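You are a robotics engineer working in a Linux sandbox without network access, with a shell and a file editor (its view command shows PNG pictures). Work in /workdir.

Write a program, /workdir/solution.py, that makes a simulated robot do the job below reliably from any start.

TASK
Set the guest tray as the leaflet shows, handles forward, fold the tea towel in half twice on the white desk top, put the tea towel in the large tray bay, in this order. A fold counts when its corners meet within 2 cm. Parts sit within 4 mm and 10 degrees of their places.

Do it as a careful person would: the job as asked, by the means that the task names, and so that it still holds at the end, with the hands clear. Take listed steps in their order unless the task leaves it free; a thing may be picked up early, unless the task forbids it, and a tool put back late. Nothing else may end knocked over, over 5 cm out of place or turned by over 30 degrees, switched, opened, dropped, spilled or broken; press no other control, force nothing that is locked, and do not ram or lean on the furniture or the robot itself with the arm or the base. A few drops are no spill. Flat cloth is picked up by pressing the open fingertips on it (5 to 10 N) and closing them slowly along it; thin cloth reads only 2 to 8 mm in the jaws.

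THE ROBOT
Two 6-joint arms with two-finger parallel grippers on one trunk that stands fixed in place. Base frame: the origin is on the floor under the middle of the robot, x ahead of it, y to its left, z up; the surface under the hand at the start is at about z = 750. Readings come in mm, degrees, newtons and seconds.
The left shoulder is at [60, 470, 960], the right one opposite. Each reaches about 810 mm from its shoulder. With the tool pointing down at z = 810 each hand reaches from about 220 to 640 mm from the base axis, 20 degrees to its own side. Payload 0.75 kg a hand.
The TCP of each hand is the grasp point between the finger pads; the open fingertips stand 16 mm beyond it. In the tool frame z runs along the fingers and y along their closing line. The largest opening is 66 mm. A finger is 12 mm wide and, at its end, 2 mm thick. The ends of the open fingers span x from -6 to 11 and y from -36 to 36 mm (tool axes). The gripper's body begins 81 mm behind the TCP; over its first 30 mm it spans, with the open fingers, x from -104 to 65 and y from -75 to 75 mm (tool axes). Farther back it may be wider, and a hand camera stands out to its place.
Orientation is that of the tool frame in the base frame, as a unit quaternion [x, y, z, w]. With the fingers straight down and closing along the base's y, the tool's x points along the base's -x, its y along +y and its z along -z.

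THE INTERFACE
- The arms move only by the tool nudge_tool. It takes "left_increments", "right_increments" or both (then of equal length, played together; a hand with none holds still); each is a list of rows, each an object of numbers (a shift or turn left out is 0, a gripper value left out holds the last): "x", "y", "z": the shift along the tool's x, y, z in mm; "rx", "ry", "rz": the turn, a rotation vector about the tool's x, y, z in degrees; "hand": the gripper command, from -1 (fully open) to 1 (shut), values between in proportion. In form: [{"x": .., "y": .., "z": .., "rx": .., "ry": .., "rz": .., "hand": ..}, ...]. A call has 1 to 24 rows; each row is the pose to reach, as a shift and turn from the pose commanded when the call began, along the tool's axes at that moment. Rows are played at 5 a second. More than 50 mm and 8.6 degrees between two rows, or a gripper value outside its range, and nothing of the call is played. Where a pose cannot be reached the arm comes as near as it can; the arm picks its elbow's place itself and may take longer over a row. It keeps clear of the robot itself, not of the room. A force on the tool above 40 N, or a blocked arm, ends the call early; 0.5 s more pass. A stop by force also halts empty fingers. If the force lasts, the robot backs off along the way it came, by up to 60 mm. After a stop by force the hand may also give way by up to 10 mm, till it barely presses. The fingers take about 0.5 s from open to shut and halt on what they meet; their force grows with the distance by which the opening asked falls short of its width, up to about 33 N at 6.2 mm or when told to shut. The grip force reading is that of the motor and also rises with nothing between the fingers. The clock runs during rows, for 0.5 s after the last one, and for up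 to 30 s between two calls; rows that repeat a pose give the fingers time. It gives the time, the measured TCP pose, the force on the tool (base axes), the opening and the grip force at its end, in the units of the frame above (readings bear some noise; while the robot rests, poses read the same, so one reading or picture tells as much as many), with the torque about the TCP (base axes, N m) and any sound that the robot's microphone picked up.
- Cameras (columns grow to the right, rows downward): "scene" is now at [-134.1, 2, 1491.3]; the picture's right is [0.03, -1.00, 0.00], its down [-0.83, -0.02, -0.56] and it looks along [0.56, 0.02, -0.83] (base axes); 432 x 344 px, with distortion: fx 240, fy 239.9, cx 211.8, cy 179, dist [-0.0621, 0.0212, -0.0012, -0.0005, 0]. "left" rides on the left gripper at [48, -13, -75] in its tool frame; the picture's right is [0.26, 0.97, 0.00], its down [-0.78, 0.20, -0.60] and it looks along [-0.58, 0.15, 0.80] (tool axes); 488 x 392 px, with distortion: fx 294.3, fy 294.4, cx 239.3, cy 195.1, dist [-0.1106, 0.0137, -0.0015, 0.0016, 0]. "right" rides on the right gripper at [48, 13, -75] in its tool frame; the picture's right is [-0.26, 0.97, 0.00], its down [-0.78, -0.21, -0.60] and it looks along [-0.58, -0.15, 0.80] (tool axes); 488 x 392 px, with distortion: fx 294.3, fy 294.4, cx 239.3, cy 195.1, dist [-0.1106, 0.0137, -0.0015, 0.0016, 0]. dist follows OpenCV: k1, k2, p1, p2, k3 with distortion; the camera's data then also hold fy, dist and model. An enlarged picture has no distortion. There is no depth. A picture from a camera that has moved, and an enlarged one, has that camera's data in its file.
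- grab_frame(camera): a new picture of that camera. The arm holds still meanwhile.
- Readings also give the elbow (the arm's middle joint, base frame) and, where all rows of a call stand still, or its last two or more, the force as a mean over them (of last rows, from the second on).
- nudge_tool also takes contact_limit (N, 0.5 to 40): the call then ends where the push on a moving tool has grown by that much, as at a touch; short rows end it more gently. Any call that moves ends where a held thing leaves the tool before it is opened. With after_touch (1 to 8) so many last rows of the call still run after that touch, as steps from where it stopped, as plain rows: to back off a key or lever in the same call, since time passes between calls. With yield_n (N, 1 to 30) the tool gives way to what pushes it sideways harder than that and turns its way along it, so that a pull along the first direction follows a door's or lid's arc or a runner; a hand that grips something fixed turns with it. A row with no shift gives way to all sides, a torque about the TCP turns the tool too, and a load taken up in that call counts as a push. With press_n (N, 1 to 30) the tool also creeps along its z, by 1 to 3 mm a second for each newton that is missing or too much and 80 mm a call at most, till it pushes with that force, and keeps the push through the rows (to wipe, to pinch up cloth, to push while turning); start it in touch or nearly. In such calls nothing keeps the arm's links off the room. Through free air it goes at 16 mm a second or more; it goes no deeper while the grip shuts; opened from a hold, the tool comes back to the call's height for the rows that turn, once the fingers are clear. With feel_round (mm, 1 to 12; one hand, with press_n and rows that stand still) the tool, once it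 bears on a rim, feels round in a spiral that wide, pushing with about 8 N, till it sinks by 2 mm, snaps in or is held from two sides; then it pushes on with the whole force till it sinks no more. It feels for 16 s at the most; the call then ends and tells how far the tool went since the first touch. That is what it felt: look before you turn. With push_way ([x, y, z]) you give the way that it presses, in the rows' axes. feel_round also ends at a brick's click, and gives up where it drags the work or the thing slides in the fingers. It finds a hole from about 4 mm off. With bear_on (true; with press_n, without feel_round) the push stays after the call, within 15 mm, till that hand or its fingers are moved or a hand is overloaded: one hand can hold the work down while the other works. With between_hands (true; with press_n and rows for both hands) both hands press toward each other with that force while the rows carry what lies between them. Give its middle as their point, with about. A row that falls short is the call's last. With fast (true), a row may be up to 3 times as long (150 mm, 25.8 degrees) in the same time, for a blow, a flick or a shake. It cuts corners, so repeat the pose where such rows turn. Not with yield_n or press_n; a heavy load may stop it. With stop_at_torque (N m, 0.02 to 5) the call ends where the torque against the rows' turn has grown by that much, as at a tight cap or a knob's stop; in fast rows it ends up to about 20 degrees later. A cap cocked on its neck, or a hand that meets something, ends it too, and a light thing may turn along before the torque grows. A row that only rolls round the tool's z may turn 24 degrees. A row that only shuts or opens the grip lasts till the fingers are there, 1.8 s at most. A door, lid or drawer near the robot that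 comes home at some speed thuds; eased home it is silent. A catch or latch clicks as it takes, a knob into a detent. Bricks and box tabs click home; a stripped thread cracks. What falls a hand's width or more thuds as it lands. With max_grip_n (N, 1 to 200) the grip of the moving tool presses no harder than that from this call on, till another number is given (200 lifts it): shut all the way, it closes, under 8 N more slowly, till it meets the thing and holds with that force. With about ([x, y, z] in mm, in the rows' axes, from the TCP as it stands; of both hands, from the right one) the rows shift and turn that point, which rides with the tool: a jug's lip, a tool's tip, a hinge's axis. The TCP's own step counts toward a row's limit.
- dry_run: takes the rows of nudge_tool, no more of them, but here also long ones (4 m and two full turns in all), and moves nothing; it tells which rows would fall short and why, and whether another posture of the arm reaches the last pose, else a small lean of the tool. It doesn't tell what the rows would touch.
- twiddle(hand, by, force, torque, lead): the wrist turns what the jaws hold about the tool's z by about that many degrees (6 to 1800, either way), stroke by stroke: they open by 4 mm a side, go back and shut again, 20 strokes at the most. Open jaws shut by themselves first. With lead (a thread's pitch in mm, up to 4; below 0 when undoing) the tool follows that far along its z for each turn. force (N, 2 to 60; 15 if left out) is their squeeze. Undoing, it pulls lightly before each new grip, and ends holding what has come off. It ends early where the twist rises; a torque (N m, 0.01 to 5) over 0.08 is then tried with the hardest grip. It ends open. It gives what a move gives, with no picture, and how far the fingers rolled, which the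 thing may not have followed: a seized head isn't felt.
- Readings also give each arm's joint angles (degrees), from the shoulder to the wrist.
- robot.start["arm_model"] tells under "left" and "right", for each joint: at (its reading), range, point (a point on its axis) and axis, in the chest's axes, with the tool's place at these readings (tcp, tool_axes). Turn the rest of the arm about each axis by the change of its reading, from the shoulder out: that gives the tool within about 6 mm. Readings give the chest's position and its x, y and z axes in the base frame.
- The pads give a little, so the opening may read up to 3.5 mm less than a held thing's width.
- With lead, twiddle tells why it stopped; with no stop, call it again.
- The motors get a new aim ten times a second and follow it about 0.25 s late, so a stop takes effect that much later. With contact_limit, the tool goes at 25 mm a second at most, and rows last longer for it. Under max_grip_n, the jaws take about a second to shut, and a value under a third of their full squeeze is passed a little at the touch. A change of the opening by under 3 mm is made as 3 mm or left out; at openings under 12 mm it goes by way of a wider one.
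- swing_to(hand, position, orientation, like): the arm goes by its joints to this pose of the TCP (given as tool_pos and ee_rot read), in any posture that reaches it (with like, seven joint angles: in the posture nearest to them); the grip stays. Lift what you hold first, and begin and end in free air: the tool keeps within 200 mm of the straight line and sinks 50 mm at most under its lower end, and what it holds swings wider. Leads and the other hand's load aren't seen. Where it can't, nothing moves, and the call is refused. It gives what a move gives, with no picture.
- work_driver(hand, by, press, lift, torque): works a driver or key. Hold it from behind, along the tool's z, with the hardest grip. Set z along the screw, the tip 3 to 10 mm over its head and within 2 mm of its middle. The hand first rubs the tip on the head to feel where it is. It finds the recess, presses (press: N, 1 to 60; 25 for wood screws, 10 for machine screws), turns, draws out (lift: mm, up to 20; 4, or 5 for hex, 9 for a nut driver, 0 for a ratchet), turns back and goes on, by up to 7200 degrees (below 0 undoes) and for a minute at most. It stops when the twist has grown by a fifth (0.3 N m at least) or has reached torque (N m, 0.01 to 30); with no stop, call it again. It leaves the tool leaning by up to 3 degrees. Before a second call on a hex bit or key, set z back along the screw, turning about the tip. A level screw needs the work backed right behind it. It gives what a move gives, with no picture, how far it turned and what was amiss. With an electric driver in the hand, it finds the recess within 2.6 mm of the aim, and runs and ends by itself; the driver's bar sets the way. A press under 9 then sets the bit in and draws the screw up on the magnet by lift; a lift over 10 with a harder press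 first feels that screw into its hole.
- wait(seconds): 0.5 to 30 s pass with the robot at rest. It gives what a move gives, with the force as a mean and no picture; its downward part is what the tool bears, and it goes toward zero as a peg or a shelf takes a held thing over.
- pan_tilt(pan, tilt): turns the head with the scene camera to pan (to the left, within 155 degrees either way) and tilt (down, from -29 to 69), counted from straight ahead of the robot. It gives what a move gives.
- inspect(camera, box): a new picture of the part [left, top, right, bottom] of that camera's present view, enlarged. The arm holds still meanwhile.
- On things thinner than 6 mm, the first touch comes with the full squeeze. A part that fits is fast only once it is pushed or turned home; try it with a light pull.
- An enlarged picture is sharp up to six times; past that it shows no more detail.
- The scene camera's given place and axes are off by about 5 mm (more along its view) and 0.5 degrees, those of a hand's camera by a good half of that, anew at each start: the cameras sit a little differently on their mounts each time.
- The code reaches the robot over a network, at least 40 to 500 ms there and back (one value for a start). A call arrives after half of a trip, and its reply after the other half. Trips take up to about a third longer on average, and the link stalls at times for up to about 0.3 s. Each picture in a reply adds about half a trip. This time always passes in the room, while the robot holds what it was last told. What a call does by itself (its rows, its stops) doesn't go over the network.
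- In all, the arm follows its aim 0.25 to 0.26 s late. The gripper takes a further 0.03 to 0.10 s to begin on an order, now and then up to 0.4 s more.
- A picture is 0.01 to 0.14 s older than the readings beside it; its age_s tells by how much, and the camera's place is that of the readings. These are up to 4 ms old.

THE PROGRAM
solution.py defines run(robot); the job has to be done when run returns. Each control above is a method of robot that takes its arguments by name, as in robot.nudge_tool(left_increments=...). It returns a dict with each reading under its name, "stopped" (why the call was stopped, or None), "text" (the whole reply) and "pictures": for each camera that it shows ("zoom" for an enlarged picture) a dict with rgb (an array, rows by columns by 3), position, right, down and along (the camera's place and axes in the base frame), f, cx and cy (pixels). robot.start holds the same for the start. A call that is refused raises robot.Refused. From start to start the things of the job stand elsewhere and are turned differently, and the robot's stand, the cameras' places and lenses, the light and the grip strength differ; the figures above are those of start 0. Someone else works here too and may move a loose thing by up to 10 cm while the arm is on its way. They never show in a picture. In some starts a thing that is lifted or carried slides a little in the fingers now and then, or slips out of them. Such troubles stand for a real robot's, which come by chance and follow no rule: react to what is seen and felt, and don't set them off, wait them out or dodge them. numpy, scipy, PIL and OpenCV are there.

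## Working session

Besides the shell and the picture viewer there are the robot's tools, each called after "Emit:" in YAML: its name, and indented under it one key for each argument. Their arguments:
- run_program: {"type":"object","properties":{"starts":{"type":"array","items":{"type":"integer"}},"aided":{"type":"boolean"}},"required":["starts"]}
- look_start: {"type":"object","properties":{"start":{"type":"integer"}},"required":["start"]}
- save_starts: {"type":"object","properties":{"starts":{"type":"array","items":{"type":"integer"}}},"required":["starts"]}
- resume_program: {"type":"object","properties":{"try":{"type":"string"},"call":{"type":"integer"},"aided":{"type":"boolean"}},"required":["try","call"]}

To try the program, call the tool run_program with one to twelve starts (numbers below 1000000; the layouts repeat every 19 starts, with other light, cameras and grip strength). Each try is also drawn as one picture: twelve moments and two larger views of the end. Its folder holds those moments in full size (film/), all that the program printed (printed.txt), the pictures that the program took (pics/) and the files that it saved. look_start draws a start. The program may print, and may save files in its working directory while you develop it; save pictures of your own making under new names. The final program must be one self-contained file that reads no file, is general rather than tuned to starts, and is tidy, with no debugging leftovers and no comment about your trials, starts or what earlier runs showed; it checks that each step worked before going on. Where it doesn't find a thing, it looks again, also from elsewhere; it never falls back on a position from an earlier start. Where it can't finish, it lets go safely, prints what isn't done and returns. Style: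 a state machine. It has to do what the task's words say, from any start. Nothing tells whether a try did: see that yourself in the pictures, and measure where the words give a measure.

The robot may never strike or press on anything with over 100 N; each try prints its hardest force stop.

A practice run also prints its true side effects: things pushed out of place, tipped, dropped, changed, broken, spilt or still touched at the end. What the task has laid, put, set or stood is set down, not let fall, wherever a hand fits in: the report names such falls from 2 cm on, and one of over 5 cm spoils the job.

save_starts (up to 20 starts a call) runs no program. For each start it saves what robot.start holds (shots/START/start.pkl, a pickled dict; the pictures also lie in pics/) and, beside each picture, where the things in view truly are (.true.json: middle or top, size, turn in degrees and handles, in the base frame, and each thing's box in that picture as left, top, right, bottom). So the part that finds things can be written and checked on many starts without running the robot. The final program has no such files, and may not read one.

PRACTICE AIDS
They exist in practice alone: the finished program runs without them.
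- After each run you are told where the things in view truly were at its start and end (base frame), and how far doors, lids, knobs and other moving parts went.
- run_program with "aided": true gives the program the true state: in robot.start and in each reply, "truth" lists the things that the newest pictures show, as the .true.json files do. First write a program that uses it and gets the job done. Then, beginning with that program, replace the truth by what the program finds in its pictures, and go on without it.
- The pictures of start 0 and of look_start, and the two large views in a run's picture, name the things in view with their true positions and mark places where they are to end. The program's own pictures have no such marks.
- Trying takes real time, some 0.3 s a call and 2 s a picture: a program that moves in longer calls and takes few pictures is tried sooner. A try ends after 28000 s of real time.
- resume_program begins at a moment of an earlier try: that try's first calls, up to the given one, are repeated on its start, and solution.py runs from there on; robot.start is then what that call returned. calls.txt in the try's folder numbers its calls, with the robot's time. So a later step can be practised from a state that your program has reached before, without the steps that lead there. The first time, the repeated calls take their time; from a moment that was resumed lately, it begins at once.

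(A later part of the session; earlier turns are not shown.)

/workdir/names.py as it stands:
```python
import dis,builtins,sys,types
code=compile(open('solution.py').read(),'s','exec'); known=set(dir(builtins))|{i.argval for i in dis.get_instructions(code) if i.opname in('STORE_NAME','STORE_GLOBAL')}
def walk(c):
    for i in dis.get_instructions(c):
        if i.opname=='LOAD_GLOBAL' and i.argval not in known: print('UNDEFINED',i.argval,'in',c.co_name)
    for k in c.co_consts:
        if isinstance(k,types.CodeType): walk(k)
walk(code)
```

```bash
cd /workdir && cat src/a_base.py
```

```text
"""Set the guest tray, fold the tea towel twice on the desk, and lay it in the large tray bay.

`Job` is the state machine. It works through `Parts` (holders and cups) and `Towel`, which share a `Cell`:
the two arms and a `World`, a filter that learns the places of things and the errors of arms and cameras
from pictures. Lengths are in mm, angles in degrees, poses are 4 x 4 matrices in the base frame.
"""
from collections import Counter
from contextlib import suppress
from itertools import compress, product

import cv2
import numpy as np
from scipy.interpolate import PchipInterpolator

DESK = 750.0
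UP, LEVEL = np.array([0.0, 0.0, 1.0]), np.array([1.0, 1.0, 0.0])
SIDES = ("left", "right")


class Trouble(Exception):
    """A step did not work out as planned."""


class Slip(Trouble):
    """Something has left the fingers."""


class Lost(Trouble):
    """Something is not to be seen."""


class GiveUp(Trouble):
    """The job cannot be finished."""


# ---------------------------------------------------------------- geometry

def turn(vector):
    """Rotation matrix of a rotation vector in degrees."""
    return cv2.Rodrigues(np.radians(np.asarray(vector, float)))[0]


def turn_vector(rotation):
    """Rotation vector, in degrees, of a rotation matrix."""
    skew = np.array([rotation[2, 1] - rotation[1, 2], rotation[0, 2] - rotation[2, 0],
                     rotation[1, 0] - rotation[0, 1]]) / 2
    sine, cosine = np.linalg.norm(skew), (np.trace(rotation[:3, :3]) - 1) / 2
    if cosine < -0.9:
        return np.degrees(cv2.Rodrigues(np.ascontiguousarray(rotation[:3, :3]))[0].ravel())
    return np.degrees(skew * np.arctan2(sine, cosine) / max(sine, 1e-12))


def pose(position=(0, 0, 0), rotation=np.eye(3)):
    matrix = np.eye(4)
    matrix[:3, :3], matrix[:3, 3] = rotation, position
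    return matrix


def small_pose(six):
    return pose(six[:3], turn(six[3:6]))


def inverse(matrix):
    return pose(-matrix[:3, 3] @ matrix[:3, :3], matrix[:3, :3].T)


def apply(matrix, points):
    return np.asarray(points, float) @ matrix[:3, :3].T + matrix[:3, 3]


def raised(matrix, height):
    return pose(matrix[:3, 3] + height * UP, matrix[:3, :3])


def spun(matrix, degrees):
    return matrix @ pose(rotation=turn([0, 0, degrees]))


def heading(degrees):
    """Level unit vector(s) of the given bearing(s)."""
    angle = np.radians(degrees)
    return np.stack([np.cos(angle), np.sin(angle), 0 * angle], -1)


def bearing(vector):
    return np.degrees(np.arctan2(vector[1], vector[0]))


def spin_between(first, second):
    """How far the second pose is turned about the z of the first."""
    return bearing(second[:3, 0] @ first[:3, :3])


def wrap(degrees):
    return (degrees + 180) % 360 - 180


def unit(vector):
    return vector / (np.linalg.norm(vector, axis=-1, keepdims=True) + 1e-12)


def tool_pose(point, yaw, lean, at=(0, 0, 0)):
    """Pose that has the tool's point `at` on `point`, the fingers leaning toward `yaw`."""
    rotation = turn([0, 0, yaw]) @ turn([0, 180 - lean, 0])
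    return pose(point - rotation @ np.asarray(at, float), rotation)


# -------------------------------------------------------------------- arms

SHOULDER = {"left": np.array([60.0, 470.0, 960.0]), "right": np.array([60.0, -470.0, 960.0])}
UPPER_ARM, FOREARM, HAND = np.array([59.55, 0.0, 300.0]), 300.0, 199.5
WRIST_TO_TOOL = turn([0, 90, 0])
JOINT_LOW = np.array([-120, -95, 16, -120, 14, -168])
JOINT_HIGH = np.array([120, 66, 170, 120, 120, 168])
LINK_WEIGHT = np.array([[0, 0, 0], [.8, .7, .9], [0, .7, .9], [0, 0, .9], [0, 0, .9], [0, 0, .9]]) * 9.81e-3


def chain(side, q):
    """Tool pose of the ideal arm and the torques that its weight puts on the joints."""
    frames = [turn([0, 0, q[0]])]
    for vector in ([0, q[1], 0], [0, q[2] - 90, 0], [q[3], 0, 0], [0, q[4], 0], [q[5], 0, 0]):
        frames.append(frames[-1] @ turn(vector))
    shoulder = SHOULDER[side]
    elbow = shoulder + frames[1] @ UPPER_ARM
    wrist = elbow + frames[2][:, 0] * FOREARM
    axes = np.array([frame[:, k] for frame, k in zip(frames, (2, 1, 1, 0, 1, 0))])
    pivots = np.array([shoulder, shoulder, elbow, wrist, wrist, wrist])
    masses = np.array([.3 * shoulder + .7 * elbow, (elbow + wrist) / 2, wrist + 100 * axes[5]])
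    lever = LINK_WEIGHT @ masses - LINK_WEIGHT.sum(1)[:, None] * pivots
    torque = lever[:, 0] * axes[:, 1] - lever[:, 1] * axes[:, 0]
    return pose(wrist + HAND * axes[5], frames[5] @ WRIST_TO_TOOL), torque


def joints_for(side, tool):
    """Joint angles of the ideal arm for a tool pose, or None beyond its reach."""
    wrist = tool[:3, 3] - HAND * tool[:3, 2] - SHOULDER[side]
    span, upper = np.linalg.norm(wrist), np.linalg.norm(UPPER_ARM)
    if not 30 < span < upper + FOREARM:
        return None
    at_shoulder = np.degrees(np.arccos((upper ** 2 + span ** 2 - FOREARM ** 2) / (2 * upper * span)))
    at_elbow = np.degrees(np.arccos((upper ** 2 + FOREARM ** 2 - span ** 2) / (2 * upper * FOREARM)))
    slant = np.degrees(np.arccos(wrist[2] / span)) - at_shoulder
    q1 = slant - np.degrees(np.arctan2(UPPER_ARM[0], UPPER_ARM[2]))
    pitch = slant + 90 - at_elbow
    m = (turn([0, 0, bearing(wrist)]) @ turn([0, pitch, 0])).T @ tool[:3, :3] @ WRIST_TO_TOOL.T
    wrist_angles = np.arctan2(m[1, 0], -m[2, 0]), np.arccos(np.clip(m[0, 0], -1, 1)), np.arctan2(m[0, 1], m[0, 2])
    return np.r_[bearing(wrist), q1, pitch - q1 + 90, np.degrees(wrist_angles)]


def true_pose(side, q, errors):
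    """Where the tool really is, given the arm's errors: joint zeros, flex, and seat of the base."""
    bent = q + errors[:6] + np.r_[0, errors[6:10], 0] * chain(side, q)[1]
    return base_error(side, errors) @ chain(side, bent)[0]


def base_error(side, errors):
    return pose(SHOULDER[side]) @ small_pose(errors[10:16]) @ pose(-SHOULDER[side])


def sag_and_slack(torque):
    """How far each soft joint sags under load, and how far friction holds it back."""
    sag = np.array([0, .1, 0, 0, .08, 0]) + np.array([0, .15, .125, 0, .5, 0]) * torque
    slack = np.array([.3, .12, 0, .12, .12, .35]) + np.array([0, .08, .13, 0, 0, 0]) * abs(torque)
    return sag, slack


class Arm:
    """Moves one arm to true poses, making up for its errors, sag and friction."""

    def __init__(self, robot, side, errors):
        self.robot, self.side, self.errors = robot, side, errors
        self.read(robot.start)
        self.aimed = self.q

    def read(self, reply):
        x, y, z, w = unit(np.array(reply[self.side + "_ee_rot"], float))
        angle = np.degrees(2 * np.arctan2(np.linalg.norm([x, y, z]), w))
        self.q = joints_for(self.side, pose(reply[self.side + "_tool_pos"], turn(unit(np.array([x, y, z])) * angle)))
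        self.opening = reply[self.side + "_opening"]
        self.force = np.array(reply[self.side + "_wrist_force"])

    def tool(self, q=None):
        return true_pose(self.side, self.q if q is None else q, self.errors())

    def solve(self, tool, rough=False):
        """Joint readings at which the tool really has this pose, or None."""
        errors = self.errors()
        q = joints_for(self.side, inverse(base_error(self.side, errors)) @ tool)
        if q is None:
            return None
        q = q - errors[:6]
        if not rough:
            q = q - np.r_[0, errors[6:10], 0] * chain(self.side, q)[1]
        q[5] = wrap(q[5])
        return q

    def margin(self, tool):
        """Degrees that the tightest joint has to spare at this pose."""
        q = self.solve(tool, rough=True)
        return -90.0 if q is None else min((q - JOINT_LOW).min(), (JOINT_HIGH - q).min())

    def ease(self, tool):
        """Like `margin`, but wary of a stretched elbow, where the arm is hard to steer."""
        q = self.solve(tool, rough=True)
        return -90.0 if q is None else min((q - JOINT_LOW).min() + 6, (JOINT_HIGH - q).min() + 6, q[2] - 22)

    def within_reach(self, tool):
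        """The pose, drawn toward the shoulder as far as the arm needs."""
        tool = tool.copy()
        for _ in range(40):
            if self.ease(tool) < 6:
                tool[:3, 3] += 4 * unit((SHOULDER[self.side] - tool[:3, 3]) * LEVEL)
        return tool

    def command(self, q, way=0):
        """The pose to ask for so that the joints get to q, turning this way against their friction."""
        sag, slack = sag_and_slack(chain(self.side, q)[1])
        return chain(self.side, q - sag + slack * way)[0]

    def send(self, rows, **options):
        reply = self.robot.nudge_tool(**{self.side + "_increments": rows}, **options)
        self.read(reply)
        if reply["stopped"]:
            kind = Slip if "left the tool" in reply["stopped"] else Trouble
            raise kind(f"the {self.side} arm was stopped: {reply['stopped']}")

    def play(self, path, **options):
        """Go through a list of joint readings, and end with no push left on the joints."""
        for part in np.array_split(np.array(path), -(-len(path) // 20)):
            origin = inverse(self.command(self.q + np.clip((self.aimed - self.q) / 2, -.3, .3)))
            last, way, commands = self.q, np.zeros(6), []
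            for q in part:
                turning = abs(q - last) > 0.05
                way, last = np.where(turning, np.sign(q - last), way), np.where(turning, q, last)
                commands.append(self.command(q, way))
            rows, self.aimed = [np.zeros(6)], part[-1]
            for command in commands + 2 * commands[-1:] + [self.command(self.aimed)]:
                row = np.r_[(origin @ command)[:3, 3], turn_vector(origin @ command)]
                length = np.linalg.norm((row - rows[-1]).reshape(2, 3), axis=1) / [48, 8.4]
                rows += list(np.linspace(rows[-1], row, int(length.max()) + 2)[1:])
            for first in range(1, len(rows), 24):
                steps = [inverse(small_pose(rows[first - 1])) @ small_pose(row) for row in rows[first:first + 24]]
                self.send([dict(zip(("x", "y", "z", "rx", "ry", "rz"), np.r_[step[:3, 3], turn_vector(step)].tolist()))
                           for step in steps], **options)
            if abs(self.q - self.aimed).max() > 12:
                raise Trouble(f"the {self.side} hand fell short of its aim")

    def paced(self, joints_at, speed):
        """Cut a path (a function on 0..1) into rows that start and end gently."""
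        marks = np.linspace(0, 1, 61)
        tools = [chain(self.side, joints_at(mark))[0] for mark in marks]
        steps = [inverse(a) @ b for a, b in zip(tools, tools[1:])]
        effort = np.cumsum([0] + [max(np.linalg.norm(step[:3, 3]) / speed,
                                      np.linalg.norm(turn_vector(step)) / 6.0, 1e-6) for step in steps])
        shares = np.cumsum(np.r_[.5, np.ones(int(effort[-1])), .5]) if effort[-1] > .5 else np.ones(1)
        return [joints_at(mark) for mark in np.interp(shares / shares[-1] * effort[-1], effort, marks)]

    def swing(self, route, speed=27.0):
        """Go by way of these joint readings, all joints turning evenly between them."""
        route = np.array(route)
        marks = np.cumsum(np.r_[0, abs(np.diff(route, axis=0)).max(1) + 1e-6])
        marks /= marks[-1]
        self.play(self.paced(lambda t: np.array([np.interp(t, marks, angles) for angles in route.T]), speed))

    def follow(self, tool_at, speed=20.0, **options):
        """Lead the tool from where it is along a path of true poses (a function on 0..1)."""
        def joints_at(t):
            q = self.solve(tool_at(t))
            if q is None:
                raise Trouble(f"the path is beyond the reach of the {self.side} arm")
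            return q
        lag = self.q - joints_at(0)
        self.play(self.paced(lambda t: joints_at(t) + (1 - t) ** 2 * lag, speed), **options)

    def line(self, goal, speed=20.0):
        start = self.tool()
        swivel = turn_vector(start[:3, :3].T @ goal[:3, :3])
        self.follow(lambda t: pose(start[:3, 3] + t * (goal - start)[:3, 3], start[:3, :3] @ turn(t * swivel)), speed)

    def settle(self, point, at=(0, 0, 0), within=1.0, tries=3, **options):
        """Bring the tool's point `at` onto a nearby `point`, by the shoulder and the wrist alone."""
        fine = np.eye(6)[[1, 3, 4]]
        for _ in range(tries):
            start = end = self.q
            if np.linalg.norm((point - apply(self.tool(), at)) * [1, 1, .4]) < within:
                break
            for _ in range(2):
                here = apply(self.tool(end), at)
                slopes = np.array([apply(self.tool(end + .1 * step), at) - here for step in fine]) / .1
                end = end + np.linalg.solve(slopes.T, point - here) @ fine
            end = np.where(abs(end - start) > .12, end, start)
            self.play(self.paced(lambda t: start + t * (end - start), 7), **options)
        return point - apply(self.tool(), at)

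    def jaws(self, *openings, drift=0.0, **options):
        """Set the jaws to these openings (mm), a row each; the tool drifts along its y by a share of the change."""
        self.send([{"hand": float(np.clip(1 - opening / 33, -1, 1)), "y": float(drift * (self.opening - opening))}
                   for opening in openings], **options)
        if drift:
            self.aimed = self.q
```

```bash
cd /workdir && cat src/c_cell.py
```

```text
# --------------------------------------------------------------- work cell

TRAY_FLOOR, TRAY_RIM = DESK + 5, DESK + 20
PLATE_EDGE, PLATE_TOP = 190.0, 835.0
RINGS_TO_BAY, RINGS_TO_MIDDLE, TRAY_HALF = 171.0, 116.0, np.array([160.0, 145.0])
SEARCH_LOW, SEARCH_HIGH = np.array([180.0, -620.0]), np.array([800.0, 660.0])
SHEET_HALF_WIDTH, SHEET_LENGTH, SHEET_SLOPE = 210.0, 300.0, np.array([0.49, 0.0, 0.872])
SHEET_TO_WALL = 172.0
SEARCH_VIEWS = ((400, -300), (580, -330), (430, -40), (400, -500), (450, 300))


def box_corners(low, high, top=DESK + 70):
    return np.array([(x, y, z) for x in (low[0], high[0]) for y in (low[1], high[1]) for z in (DESK, top)])


def gripper_points(opening=66.0):
    """Points on the outside of the fingers and of the gripper's body, in the tool frame."""
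    points = []
    for back in (0, 8, 16, 26, 36, 50, 65, 80, 97):
        points += [(x, side * (opening / 2 + y), 16 - back) for side in (1, -1) for y in (0, 2.5 + .41 * back)
                   for x in np.linspace(max(-3 - .35 * back, -28), min(8.5 + .22 * back, 24), 3)]
    for x, y, z in (((-30, 30), 75, (-81, -115)), ((-104, -50), 27, (-84, -140)), ((36, 66), 30, (-66, -100)),
                    ((-40, 50), 38, (-115, -200))):
        points += [(a, b, c) for a in np.linspace(*x, 4) for b in np.linspace(-y, y, 2 + y // 10) for c in z]
    return np.array(points, float)


GRIPPER = gripper_points()


class Cell:
    """The two arms, the cameras, and what is known of the desk."""

    def __init__(self, robot):
        self.robot, self.world = robot, World()
        self.arms = {side: Arm(robot, side, lambda side=side: self.world.x[self.world.arm[side]]) for side in SIDES}
        self.overview = Picture("scene", robot.start["pictures"]["scene"])
        self.first_sights = {side: Picture(side, robot.start["pictures"][side], self.arms[side]) for side in SIDES}
        self.leaflet = None

    def photo(self, arm):
        picture = Picture(arm.side, self.robot.grab_frame(camera=arm.side)["pictures"][arm.side], arm)
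        self.world.aim(picture)
        return picture

    def zoom(self, points):
        """An enlarged scene picture that takes in these points."""
        self.world.aim(self.overview)
        pixels = np.clip(self.overview.pixels(points), 0, np.array(self.overview.light.shape[::-1]) - 1)
        box = [int(value) for value in np.r_[pixels.min(0), np.ceil(pixels.max(0))]]
        picture = Picture("scene", self.robot.inspect(camera="scene", box=box)["pictures"]["zoom"])
        self.world.aim(picture)
        return picture

    def turn_head(self, pan, tilt):
        self.robot.pan_tilt(pan=pan, tilt=tilt)
        self.overview = Picture("scene", self.robot.grab_frame(camera="scene")["pictures"]["scene"])

    def park(self, arm):
        """Take an arm up and aside, out of the scene camera's view."""
        outward = np.sign(SHOULDER[arm.side][1])
        aside = tool_pose(np.array([300, 540 * outward, DESK + 260]), 10 * outward, 0)
        if np.linalg.norm((arm.tool() - aside)[:3, 3]) > 30:
            self.travel(arm, aside)

    def make_way(self, arm=None):
        """Park every arm but this one."""
        for other in self.arms.values():
            if other is not arm:
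                self.park(other)

    def wall(self):
        """The x of the wall behind the desk, which the leaflet stands before."""
        return np.inf if self.leaflet is None else self.leaflet[0, 3] + SHEET_TO_WALL

    def clearance(self, points, but=(), floor=TRAY_RIM):
        """Least gap from the points (..., n, 3) to the floor, the robot's plate, the wall, the leaflet and things."""
        world = self.world
        gaps = [points[..., 2] - floor, np.maximum(points[..., 0] - PLATE_EDGE, points[..., 2] - PLATE_TOP),
                self.wall() - points[..., 0]]
        for thing in world.holders + world.cups:
            if thing.found and thing not in but:
                offset = points - world.top(thing)
                gaps.append(np.maximum(np.linalg.norm(offset[..., :2], axis=-1) - thing.top_radius, offset[..., 2]))
                if thing.kind == "holder":
                    gaps.append(self.handle_gap(points, thing))
        if self.leaflet is not None:
            x, y, z = np.moveaxis(apply(inverse(self.leaflet), points), -1, 0)
            ahead = z * SHEET_SLOPE[0] - x * SHEET_SLOPE[2]
            gaps.append(np.max([ahead, abs(y) - SHEET_HALF_WIDTH, z - SHEET_LENGTH * SHEET_SLOPE[2]], 0) - 5)
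        return np.min(gaps, 0).min(-1)

    def handle_gap(self, points, holder):
        offset = points - self.world.top(holder) - 41 * heading(holder.handle())
        return np.maximum(np.linalg.norm(offset[..., :2], axis=-1) - 9, offset[..., 2])

    def travel(self, arm, goal, body=GRIPPER, but=()):
        """Move through free air to a pose, by the first of some routes that is clear."""
        start, end = arm.q, arm.solve(goal)
        if end is None:
            raise Trouble(f"a pose is beyond the reach of the {arm.side} arm")

        def gap(q):
            return self.clearance(apply(arm.tool(q), body), but)

        def lifted(q, height, back):
            tool = raised(arm.tool(q), height)
            tool[:2, 3] -= back * heading(q[0])[:2]
            return arm.solve(tool) if arm.margin(tool) > -8 else q

        wanted, rated = min(12, gap(start) - 2, gap(end) - 2), []
        for height, back in ((0, 0), (25, 0), (0, 50), (50, 0), (50, 60), (50, 130), (100, 30), (100, 130)):
            route = [start, *(lifted(q, height, back) for q in (start, end) if height + back), end]
            least = min(gap(q) for a, b in zip(route, route[1:])
                        for q in np.linspace(a, b, 3 + int(abs(b - a).max() / 3)))
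            rated.append((least, route))
            if least >= wanted:
                break
        arm.swing(max(rated, key=lambda pair: pair[0])[1])

    def find_rings(self):
        """Find the tray by its four rings."""
        world, low, high = self.world, np.array([330.0, -260.0]), np.array([660.0, 320.0])
        for _ in range(2):
            picture = self.zoom(box_corners(low, high, DESK + 20))
            feet = [world.foot(ring) for ring in world.rings if world.spot(picture, ring, low, high, TRAY_FLOOR, .1)]
            if len(feet) < 2:
                low, high = SEARCH_LOW, SEARCH_HIGH
                continue
            low, high = np.min(feet, 0)[:2] - 110, np.max(feet, 0)[:2] + 110
        if len(world.learn(picture, world.rings)[0]) < 4:
            raise Lost("the tray's rings are not to be seen")

    def tray(self):
        """Pose of the tray: at the middle of the row of rings, x pointing away from the large bay."""
        feet = np.array([self.world.foot(ring) for ring in self.world.rings])
        row = np.linalg.svd(feet - feet.mean(0))[2][0]
        return pose(feet.mean(0), turn([0, 0, bearing(row * np.sign(row[1])) - 90]))

    def find_leaflet(self):
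        """Find the leaning sheet behind the tray by its outline: it is warmer in tone than the room."""
        middle = self.tray()[:3, 3] * [1, 1, 0] + [90, -70, DESK]
        foot = box_corners(middle - [60, 300, 0], middle + [0, 300, 0])
        picture = self.zoom(np.vstack([foot, middle + [200, 0, 280]]))
        warmth = (picture.rgb[..., 0] - picture.rgb[..., 2]) / picture.light

        def outline(grow):
            corners = [side * (SHEET_HALF_WIDTH + grow) * heading(90) + up * SHEET_SLOPE for side, up in
                       ((1, -grow), (-1, -grow), (-1, SHEET_LENGTH + grow), (1, SHEET_LENGTH + grow))]
            return np.linspace(corners, np.roll(corners, 1, 0), 14)[1:-1].reshape(-1, 3)

        places, rated = middle + np.mgrid[-60:61:3, -120:121:3, 0:1].reshape(3, -1).T, []
        for yaw in range(-9, 10, 2):
            inside, outside = (sample(warmth, picture.pixels(places[:, None] + outline(grow) @ turn([0, 0, yaw]).T))
                               for grow in (-4, 4))
            scores = np.tanh((inside - outside) / .06).mean(1)
            rated.append((scores.max(), pose(places[np.argmax(scores)], turn([0, 0, yaw]))))
        score, self.leaflet = max(rated, key=lambda pair: pair[0])
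        if score < 0.25:
            raise Lost("the leaflet is not to be seen")

    def find_things(self, things):
        """Find holders and cups afresh, first beside the tray and then anywhere on the desk."""
        world, beside = self.world, self.tray()[1, 3] - 130
        for thing in things:
            thing.found = False
        for low, high in (((180, -600), (790, beside)), ((180, -640), (520, beside + 40)),
                          ((450, -640), (800, beside + 40)), ((180, beside - 40), (640, beside + 320)),
                          ((180, beside + 240), (800, 660))):
            lost = [thing for thing in things if not thing.found]
            if not lost:
                break
            picture = self.zoom(box_corners(low, high))
            spotted = [thing for thing in lost if world.spot(picture, thing, low, high, DESK + 3, 3)]
            for thing in world.learn(picture, spotted + world.rings)[1]:
                thing.found = thing.kind == "ring"

    def search_by_hand(self):
        """Look down on the desk through the hands' cameras, for the holders and cups that the head does not see."""
        world = self.world
        for x, y in SEARCH_VIEWS:
            lost = [thing for thing in world.holders + world.cups if not thing.found]
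            if not lost:
                break
            arm, middle = self.arms["left" if y > 0 else "right"], np.array([x, y, DESK])
            self.make_way(arm)
            view = tool_pose(middle, bearing(middle - SHOULDER[arm.side]), 35, (-130, 0, 200))
            self.travel(arm, arm.within_reach(view))
            picture = self.photo(arm)
            world.learn(picture, doubt=12)
            spotted = [thing for thing in lost if world.spot(picture, thing, middle - 170, middle + 170, DESK + 3, 3)]
            for thing in world.learn(picture, spotted)[1]:
                thing.found = False

    def touch_tray(self, shift):
        """Allow that a touch has slid the tray, and all that stands on it, by about `shift` mm."""
        world, to_tray = self.world, inverse(self.tray())
        world.jog([thing for thing in world.things if thing.found
                   and (abs(apply(to_tray, world.foot(thing))[:2] + [RINGS_TO_MIDDLE, 0]) < TRAY_HALF).all()], shift)

    def check_things(self):
        """Look over the desk from above, and find anew whatever is not where it was."""
        world, loose, missed = self.world, self.world.holders + self.world.cups, []
        self.make_way()
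        for near_tray in (True, False):
            side = self.tray()[1, 3] - 150
            group = [thing for thing in loose if thing.found and (world.foot(thing)[1] > side) == near_tray]
            group += world.rings * near_tray
            if group:
                feet = np.array([world.foot(thing) for thing in group])
                missed += world.learn(self.zoom(box_corners(feet.min(0) - 60, feet.max(0) + 60)), group, near_tray)[1]
        for thing in loose:
            thing.found &= thing not in missed or bool(thing.kind == "holder" and world.cup_in(thing))
        self.find_things([thing for thing in loose if not thing.found])

    def calibrate(self, arm):
        """Show the rings to a hand's camera from several sides, to learn the errors of its arm."""
        world, tray, side = self.world, self.tray(), np.sign(SHOULDER[arm.side][1])
        world.seat_camera([self.first_sights[arm.side], self.photo(arm)])
        views = [(25, 0, 18, (-50, 0, 185)), (45, -85, 8, (-70, 0, 130)), (50, -40, 30, (-20, 0, 125)),
                 (70, 25, 0, (-60, 0, 150)), (30, -15, 5, (-200, 0, 190))]
        if arm.side == "left":
            views += [(60, -55, 25, (-190, 0, 300)), (60, -100, 25, (-170, 0, 290))]
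        confirmed = 0
        for along, yaw, lean, at in views:
            goal = tool_pose(apply(tray, (0, along * side, 0)), yaw * side, lean, at)
            for _ in range(20):
                if arm.margin(goal) < 12 or self.clearance(apply(goal, GRIPPER)) < 25:
                    goal[:3, 3] += 6 * unit(SHOULDER[arm.side] - goal[:3, 3])
            self.travel(arm, goal)
            picture = self.photo(arm)
            seen, _ = world.learn(picture, None if confirmed else world.rings, doubt=(64, 24, 12)[min(confirmed, 2)])
            confirmed += len(seen) >= 2
        if confirmed < 3:
            raise Trouble(f"the {arm.side} hand's camera did not find the rings")
```

```bash
cd /workdir && awk '{printf "%s:%s ", $1, substr($4,1,1)}' runs/048_start1007/calls.txt | fold -w 200; echo; ls runs/048_start1007/pics | grep png | tr '\n' ' ' | fold -w 200
```

```text
1:n 2:n 3:i 4:i 5:i 6:i 7:g 8:n 9:n 10:g 11:n 12:g 13:n 14:g 15:n 16:g 17:n 18:g 19:n 20:g 21:n 22:g 23:n 24:g 25:n 26:n 27:g 28:n 29:g 30:n 31:g 32:n 33:g 34:n 35:g 36:n 37:n 38:i 39:i 40:n 41:g 42:n
 43:n 44:g 45:n 46:n 47:n 48:n 49:n 50:g 51:n 52:g 53:n 54:n 55:n 56:n 57:n 58:n 59:n 60:g 61:n 62:n 63:n 64:n 65:g 66:n 67:n 68:g 69:n 70:n 71:n 72:n 73:n 74:g 75:n 76:g 77:n 78:n 79:n 80:n 81:n 82:n
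 83:g 84:n 85:n 86:n 87:g 88:n 89:n 90:g 91:n 92:n 93:n 94:n 95:g 96:n 97:g 98:n 99:n 100:n 101:n 102:n 103:n 104:g 105:n 106:n 107:n 108:n 109:g 110:n 111:n 112:g 113:n 114:n 115:n 116:n 117:n 118:g 
119:n 120:g 121:n 122:n 123:n 124:n 125:n 126:n 127:n 128:g 129:n 130:n 131:n 132:n 133:g 134:n 135:n 136:g 137:n 138:n 139:n 140:n 141:g 142:n 143:n 144:g 145:n 146:n 147:n 148:n 149:n 150:g 151:n 15
2:g 153:n 154:n 155:g 156:n 157:n 158:n 159:n 160:g 161:n 162:g 163:n 164:n 165:n 166:n 167:n 168:n 169:g 170:n 171:g 172:n 173:n 174:g 175:n 176:n 177:n 178:n 179:g 180:n 181:g 182:n 183:n 184:n 185:
n 186:n 187:g 188:n 189:n 190:i 191:i 192:n 193:g 194:n 195:n 196:g 197:n 198:n 199:n 200:n 201:n 202:n 203:n 204:g 205:n 206:g 207:n 208:n 209:n 210:n 211:n 212:g 213:n 214:n 215:i 216:i 217:n 218:n 
219:g 220:n 221:n 222:i 223:i 224:n 225:n 226:g 227:n 228:n 229:g 230:n 231:n 232:n 233:n 234:g 235:n 236:g 237:n 238:n 239:n 240:n 241:n 242:n 243:g 244:n 245:n 246:n 247:g 248:n 249:n 250:g 251:n 25
2:n 253:n 254:n 255:g 256:n 257:n 258:g 259:n 260:g 261:n 262:g 263:n 264:n 265:n 266:n 267:n 268:n 269:n 270:n 271:g 272:n 273:n 274:i 275:i 276:i 277:i 278:i 279:i 280:n 281:n 282:g 283:n 284:n 285:
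g 286:n 287:n 288:n 289:n 290:g 291:n 292:g 293:n 294:n 295:n 296:n 297:n 298:n 299:n 300:n 301:n 302:g 303:n 304:n 305:n 306:g 307:n 308:n 309:g 310:n 311:n 312:n 313:n 314:n 315:g 316:n 317:n 318:g 
319:n 320:n 321:n 322:n 323:n 324:n 325:n 326:n 327:n 328:n 329:g 330:n 331:g 332:n 333:n 334:g 335:n 336:n 337:n 338:n 339:g 340:n 341:g 342:n 343:n 344:n 345:n 346:n 347:n 348:n 349:n 350:n 351:g 35
2:n 353:n 354:i 355:i 356:i 357:n 358:n 359:n 360:n 361:n 362:n 363:n 364:n 365:n 366:i 367:i 368:n 369:n 370:n 371:n 372:n 373:n 374:i 375:n 376:i 377:n 378:n 379:n 380:n 381:i 382:i 383:n 384:n 385:
g 386:n 387:n 388:n 389:n 390:n 391:n 392:n 393:n 394:n 395:n 396:n 397:n 398:i 399:i 400:n 401:n 402:g 403:n 404:n 405:n 406:n 407:n 408:n 409:n 410:n 411:n 412:n 413:n 414:n 415:i 416:i 417:n 418:n 
419:n 420:n 421:n 422:n 423:n 424:n 425:i 426:n 427:n 428:i 429:n 430:n 431:n 432:n 433:i 434:i 435:n 436:n 437:n 438:n 439:n 440:n 441:n 442:i 443:i 444:i 445:n 446:n 447:n 448:n 449:n 450:n 451:n 45
2:n 453:n 454:n 455:n 456:n 457:n 458:n 459:n 460:n 461:i 462:i 
000_left.png 000_right.png 000_scene.png 004_zoom.png 006_zoom.png 007_zoom.png 008_zoom.png 009_left.png 013_left.png 016_left.png 018_left.png 021_left.png 023_left.png 026_left.png 028_left.png 031
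_right.png 035_right.png 038_right.png 040_right.png 043_right.png 045_right.png 049_zoom.png 050_zoom.png 053_right.png 056_right.png 064_right.png 067_right.png 076_right.png 083_left.png 087_left.p
ng 094_left.png 096_left.png 105_left.png 110_right.png 113_right.png 119_right.png 121_right.png 129_right.png 135_left.png 139_left.png 146_left.png 148_left.png 157_left.png 163_right.png 166_right
.png 172_right.png 175_right.png 182_right.png 184_right.png 187_right.png 193_right.png 195_right.png 203_right.png 205_right.png 208_right.png 214_right.png 216_right.png 223_right.png 226_zoom.png 
227_zoom.png 229_right.png 233_right.png 241_right.png 243_right.png 250_right.png 253_zoom.png 254_zoom.png 258_right.png 261_zoom.png 262_zoom.png 265_left.png 268_left.png 274_left.png 276_left.png
 283_left.png 288_right.png 291_right.png 296_right.png 300_right.png 302_right.png 304_right.png 313_right.png 317_zoom.png 318_zoom.png 319_zoom.png 320_zoom.png 321_zoom.png 322_zoom.png 325_left.p
ng 328_left.png 333_left.png 336_left.png 346_left.png 350_right.png 354_right.png 360_right.png 363_right.png 375_right.png 377_right.png 380_right.png 385_right.png 387_right.png 398_right.png 401_z
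oom.png 402_zoom.png 403_zoom.png 414_zoom.png 415_zoom.png 422_zoom.png 424_zoom.png 430_zoom.png 431_zoom.png 434_left.png 448_zoom.png 449_zoom.png 452_left.png 466_zoom.png 467_zoom.png 476_zoom.p
ng 479_zoom.png 485_zoom.png 486_zoom.png 494_zoom.png 495_zoom.png 496_zoom.png 514_zoom.png 515_zoom.png 
```

```bash
cd /workdir && cat src/[a-z]_*.py > solution.py && cp solution.py final_v2.py && rm -rf src_v6 && cp -r src src_v6 && python3 names.py; awk 'length>120' solution.py; python3 -m pyflakes solution.py 2>&1 | head; wc -l solution.py; grep -n "open(\|pickle\|truth\|dbg" solution.py
```

```text
python3.13: No module named pyflakes
1899 solution.py
```

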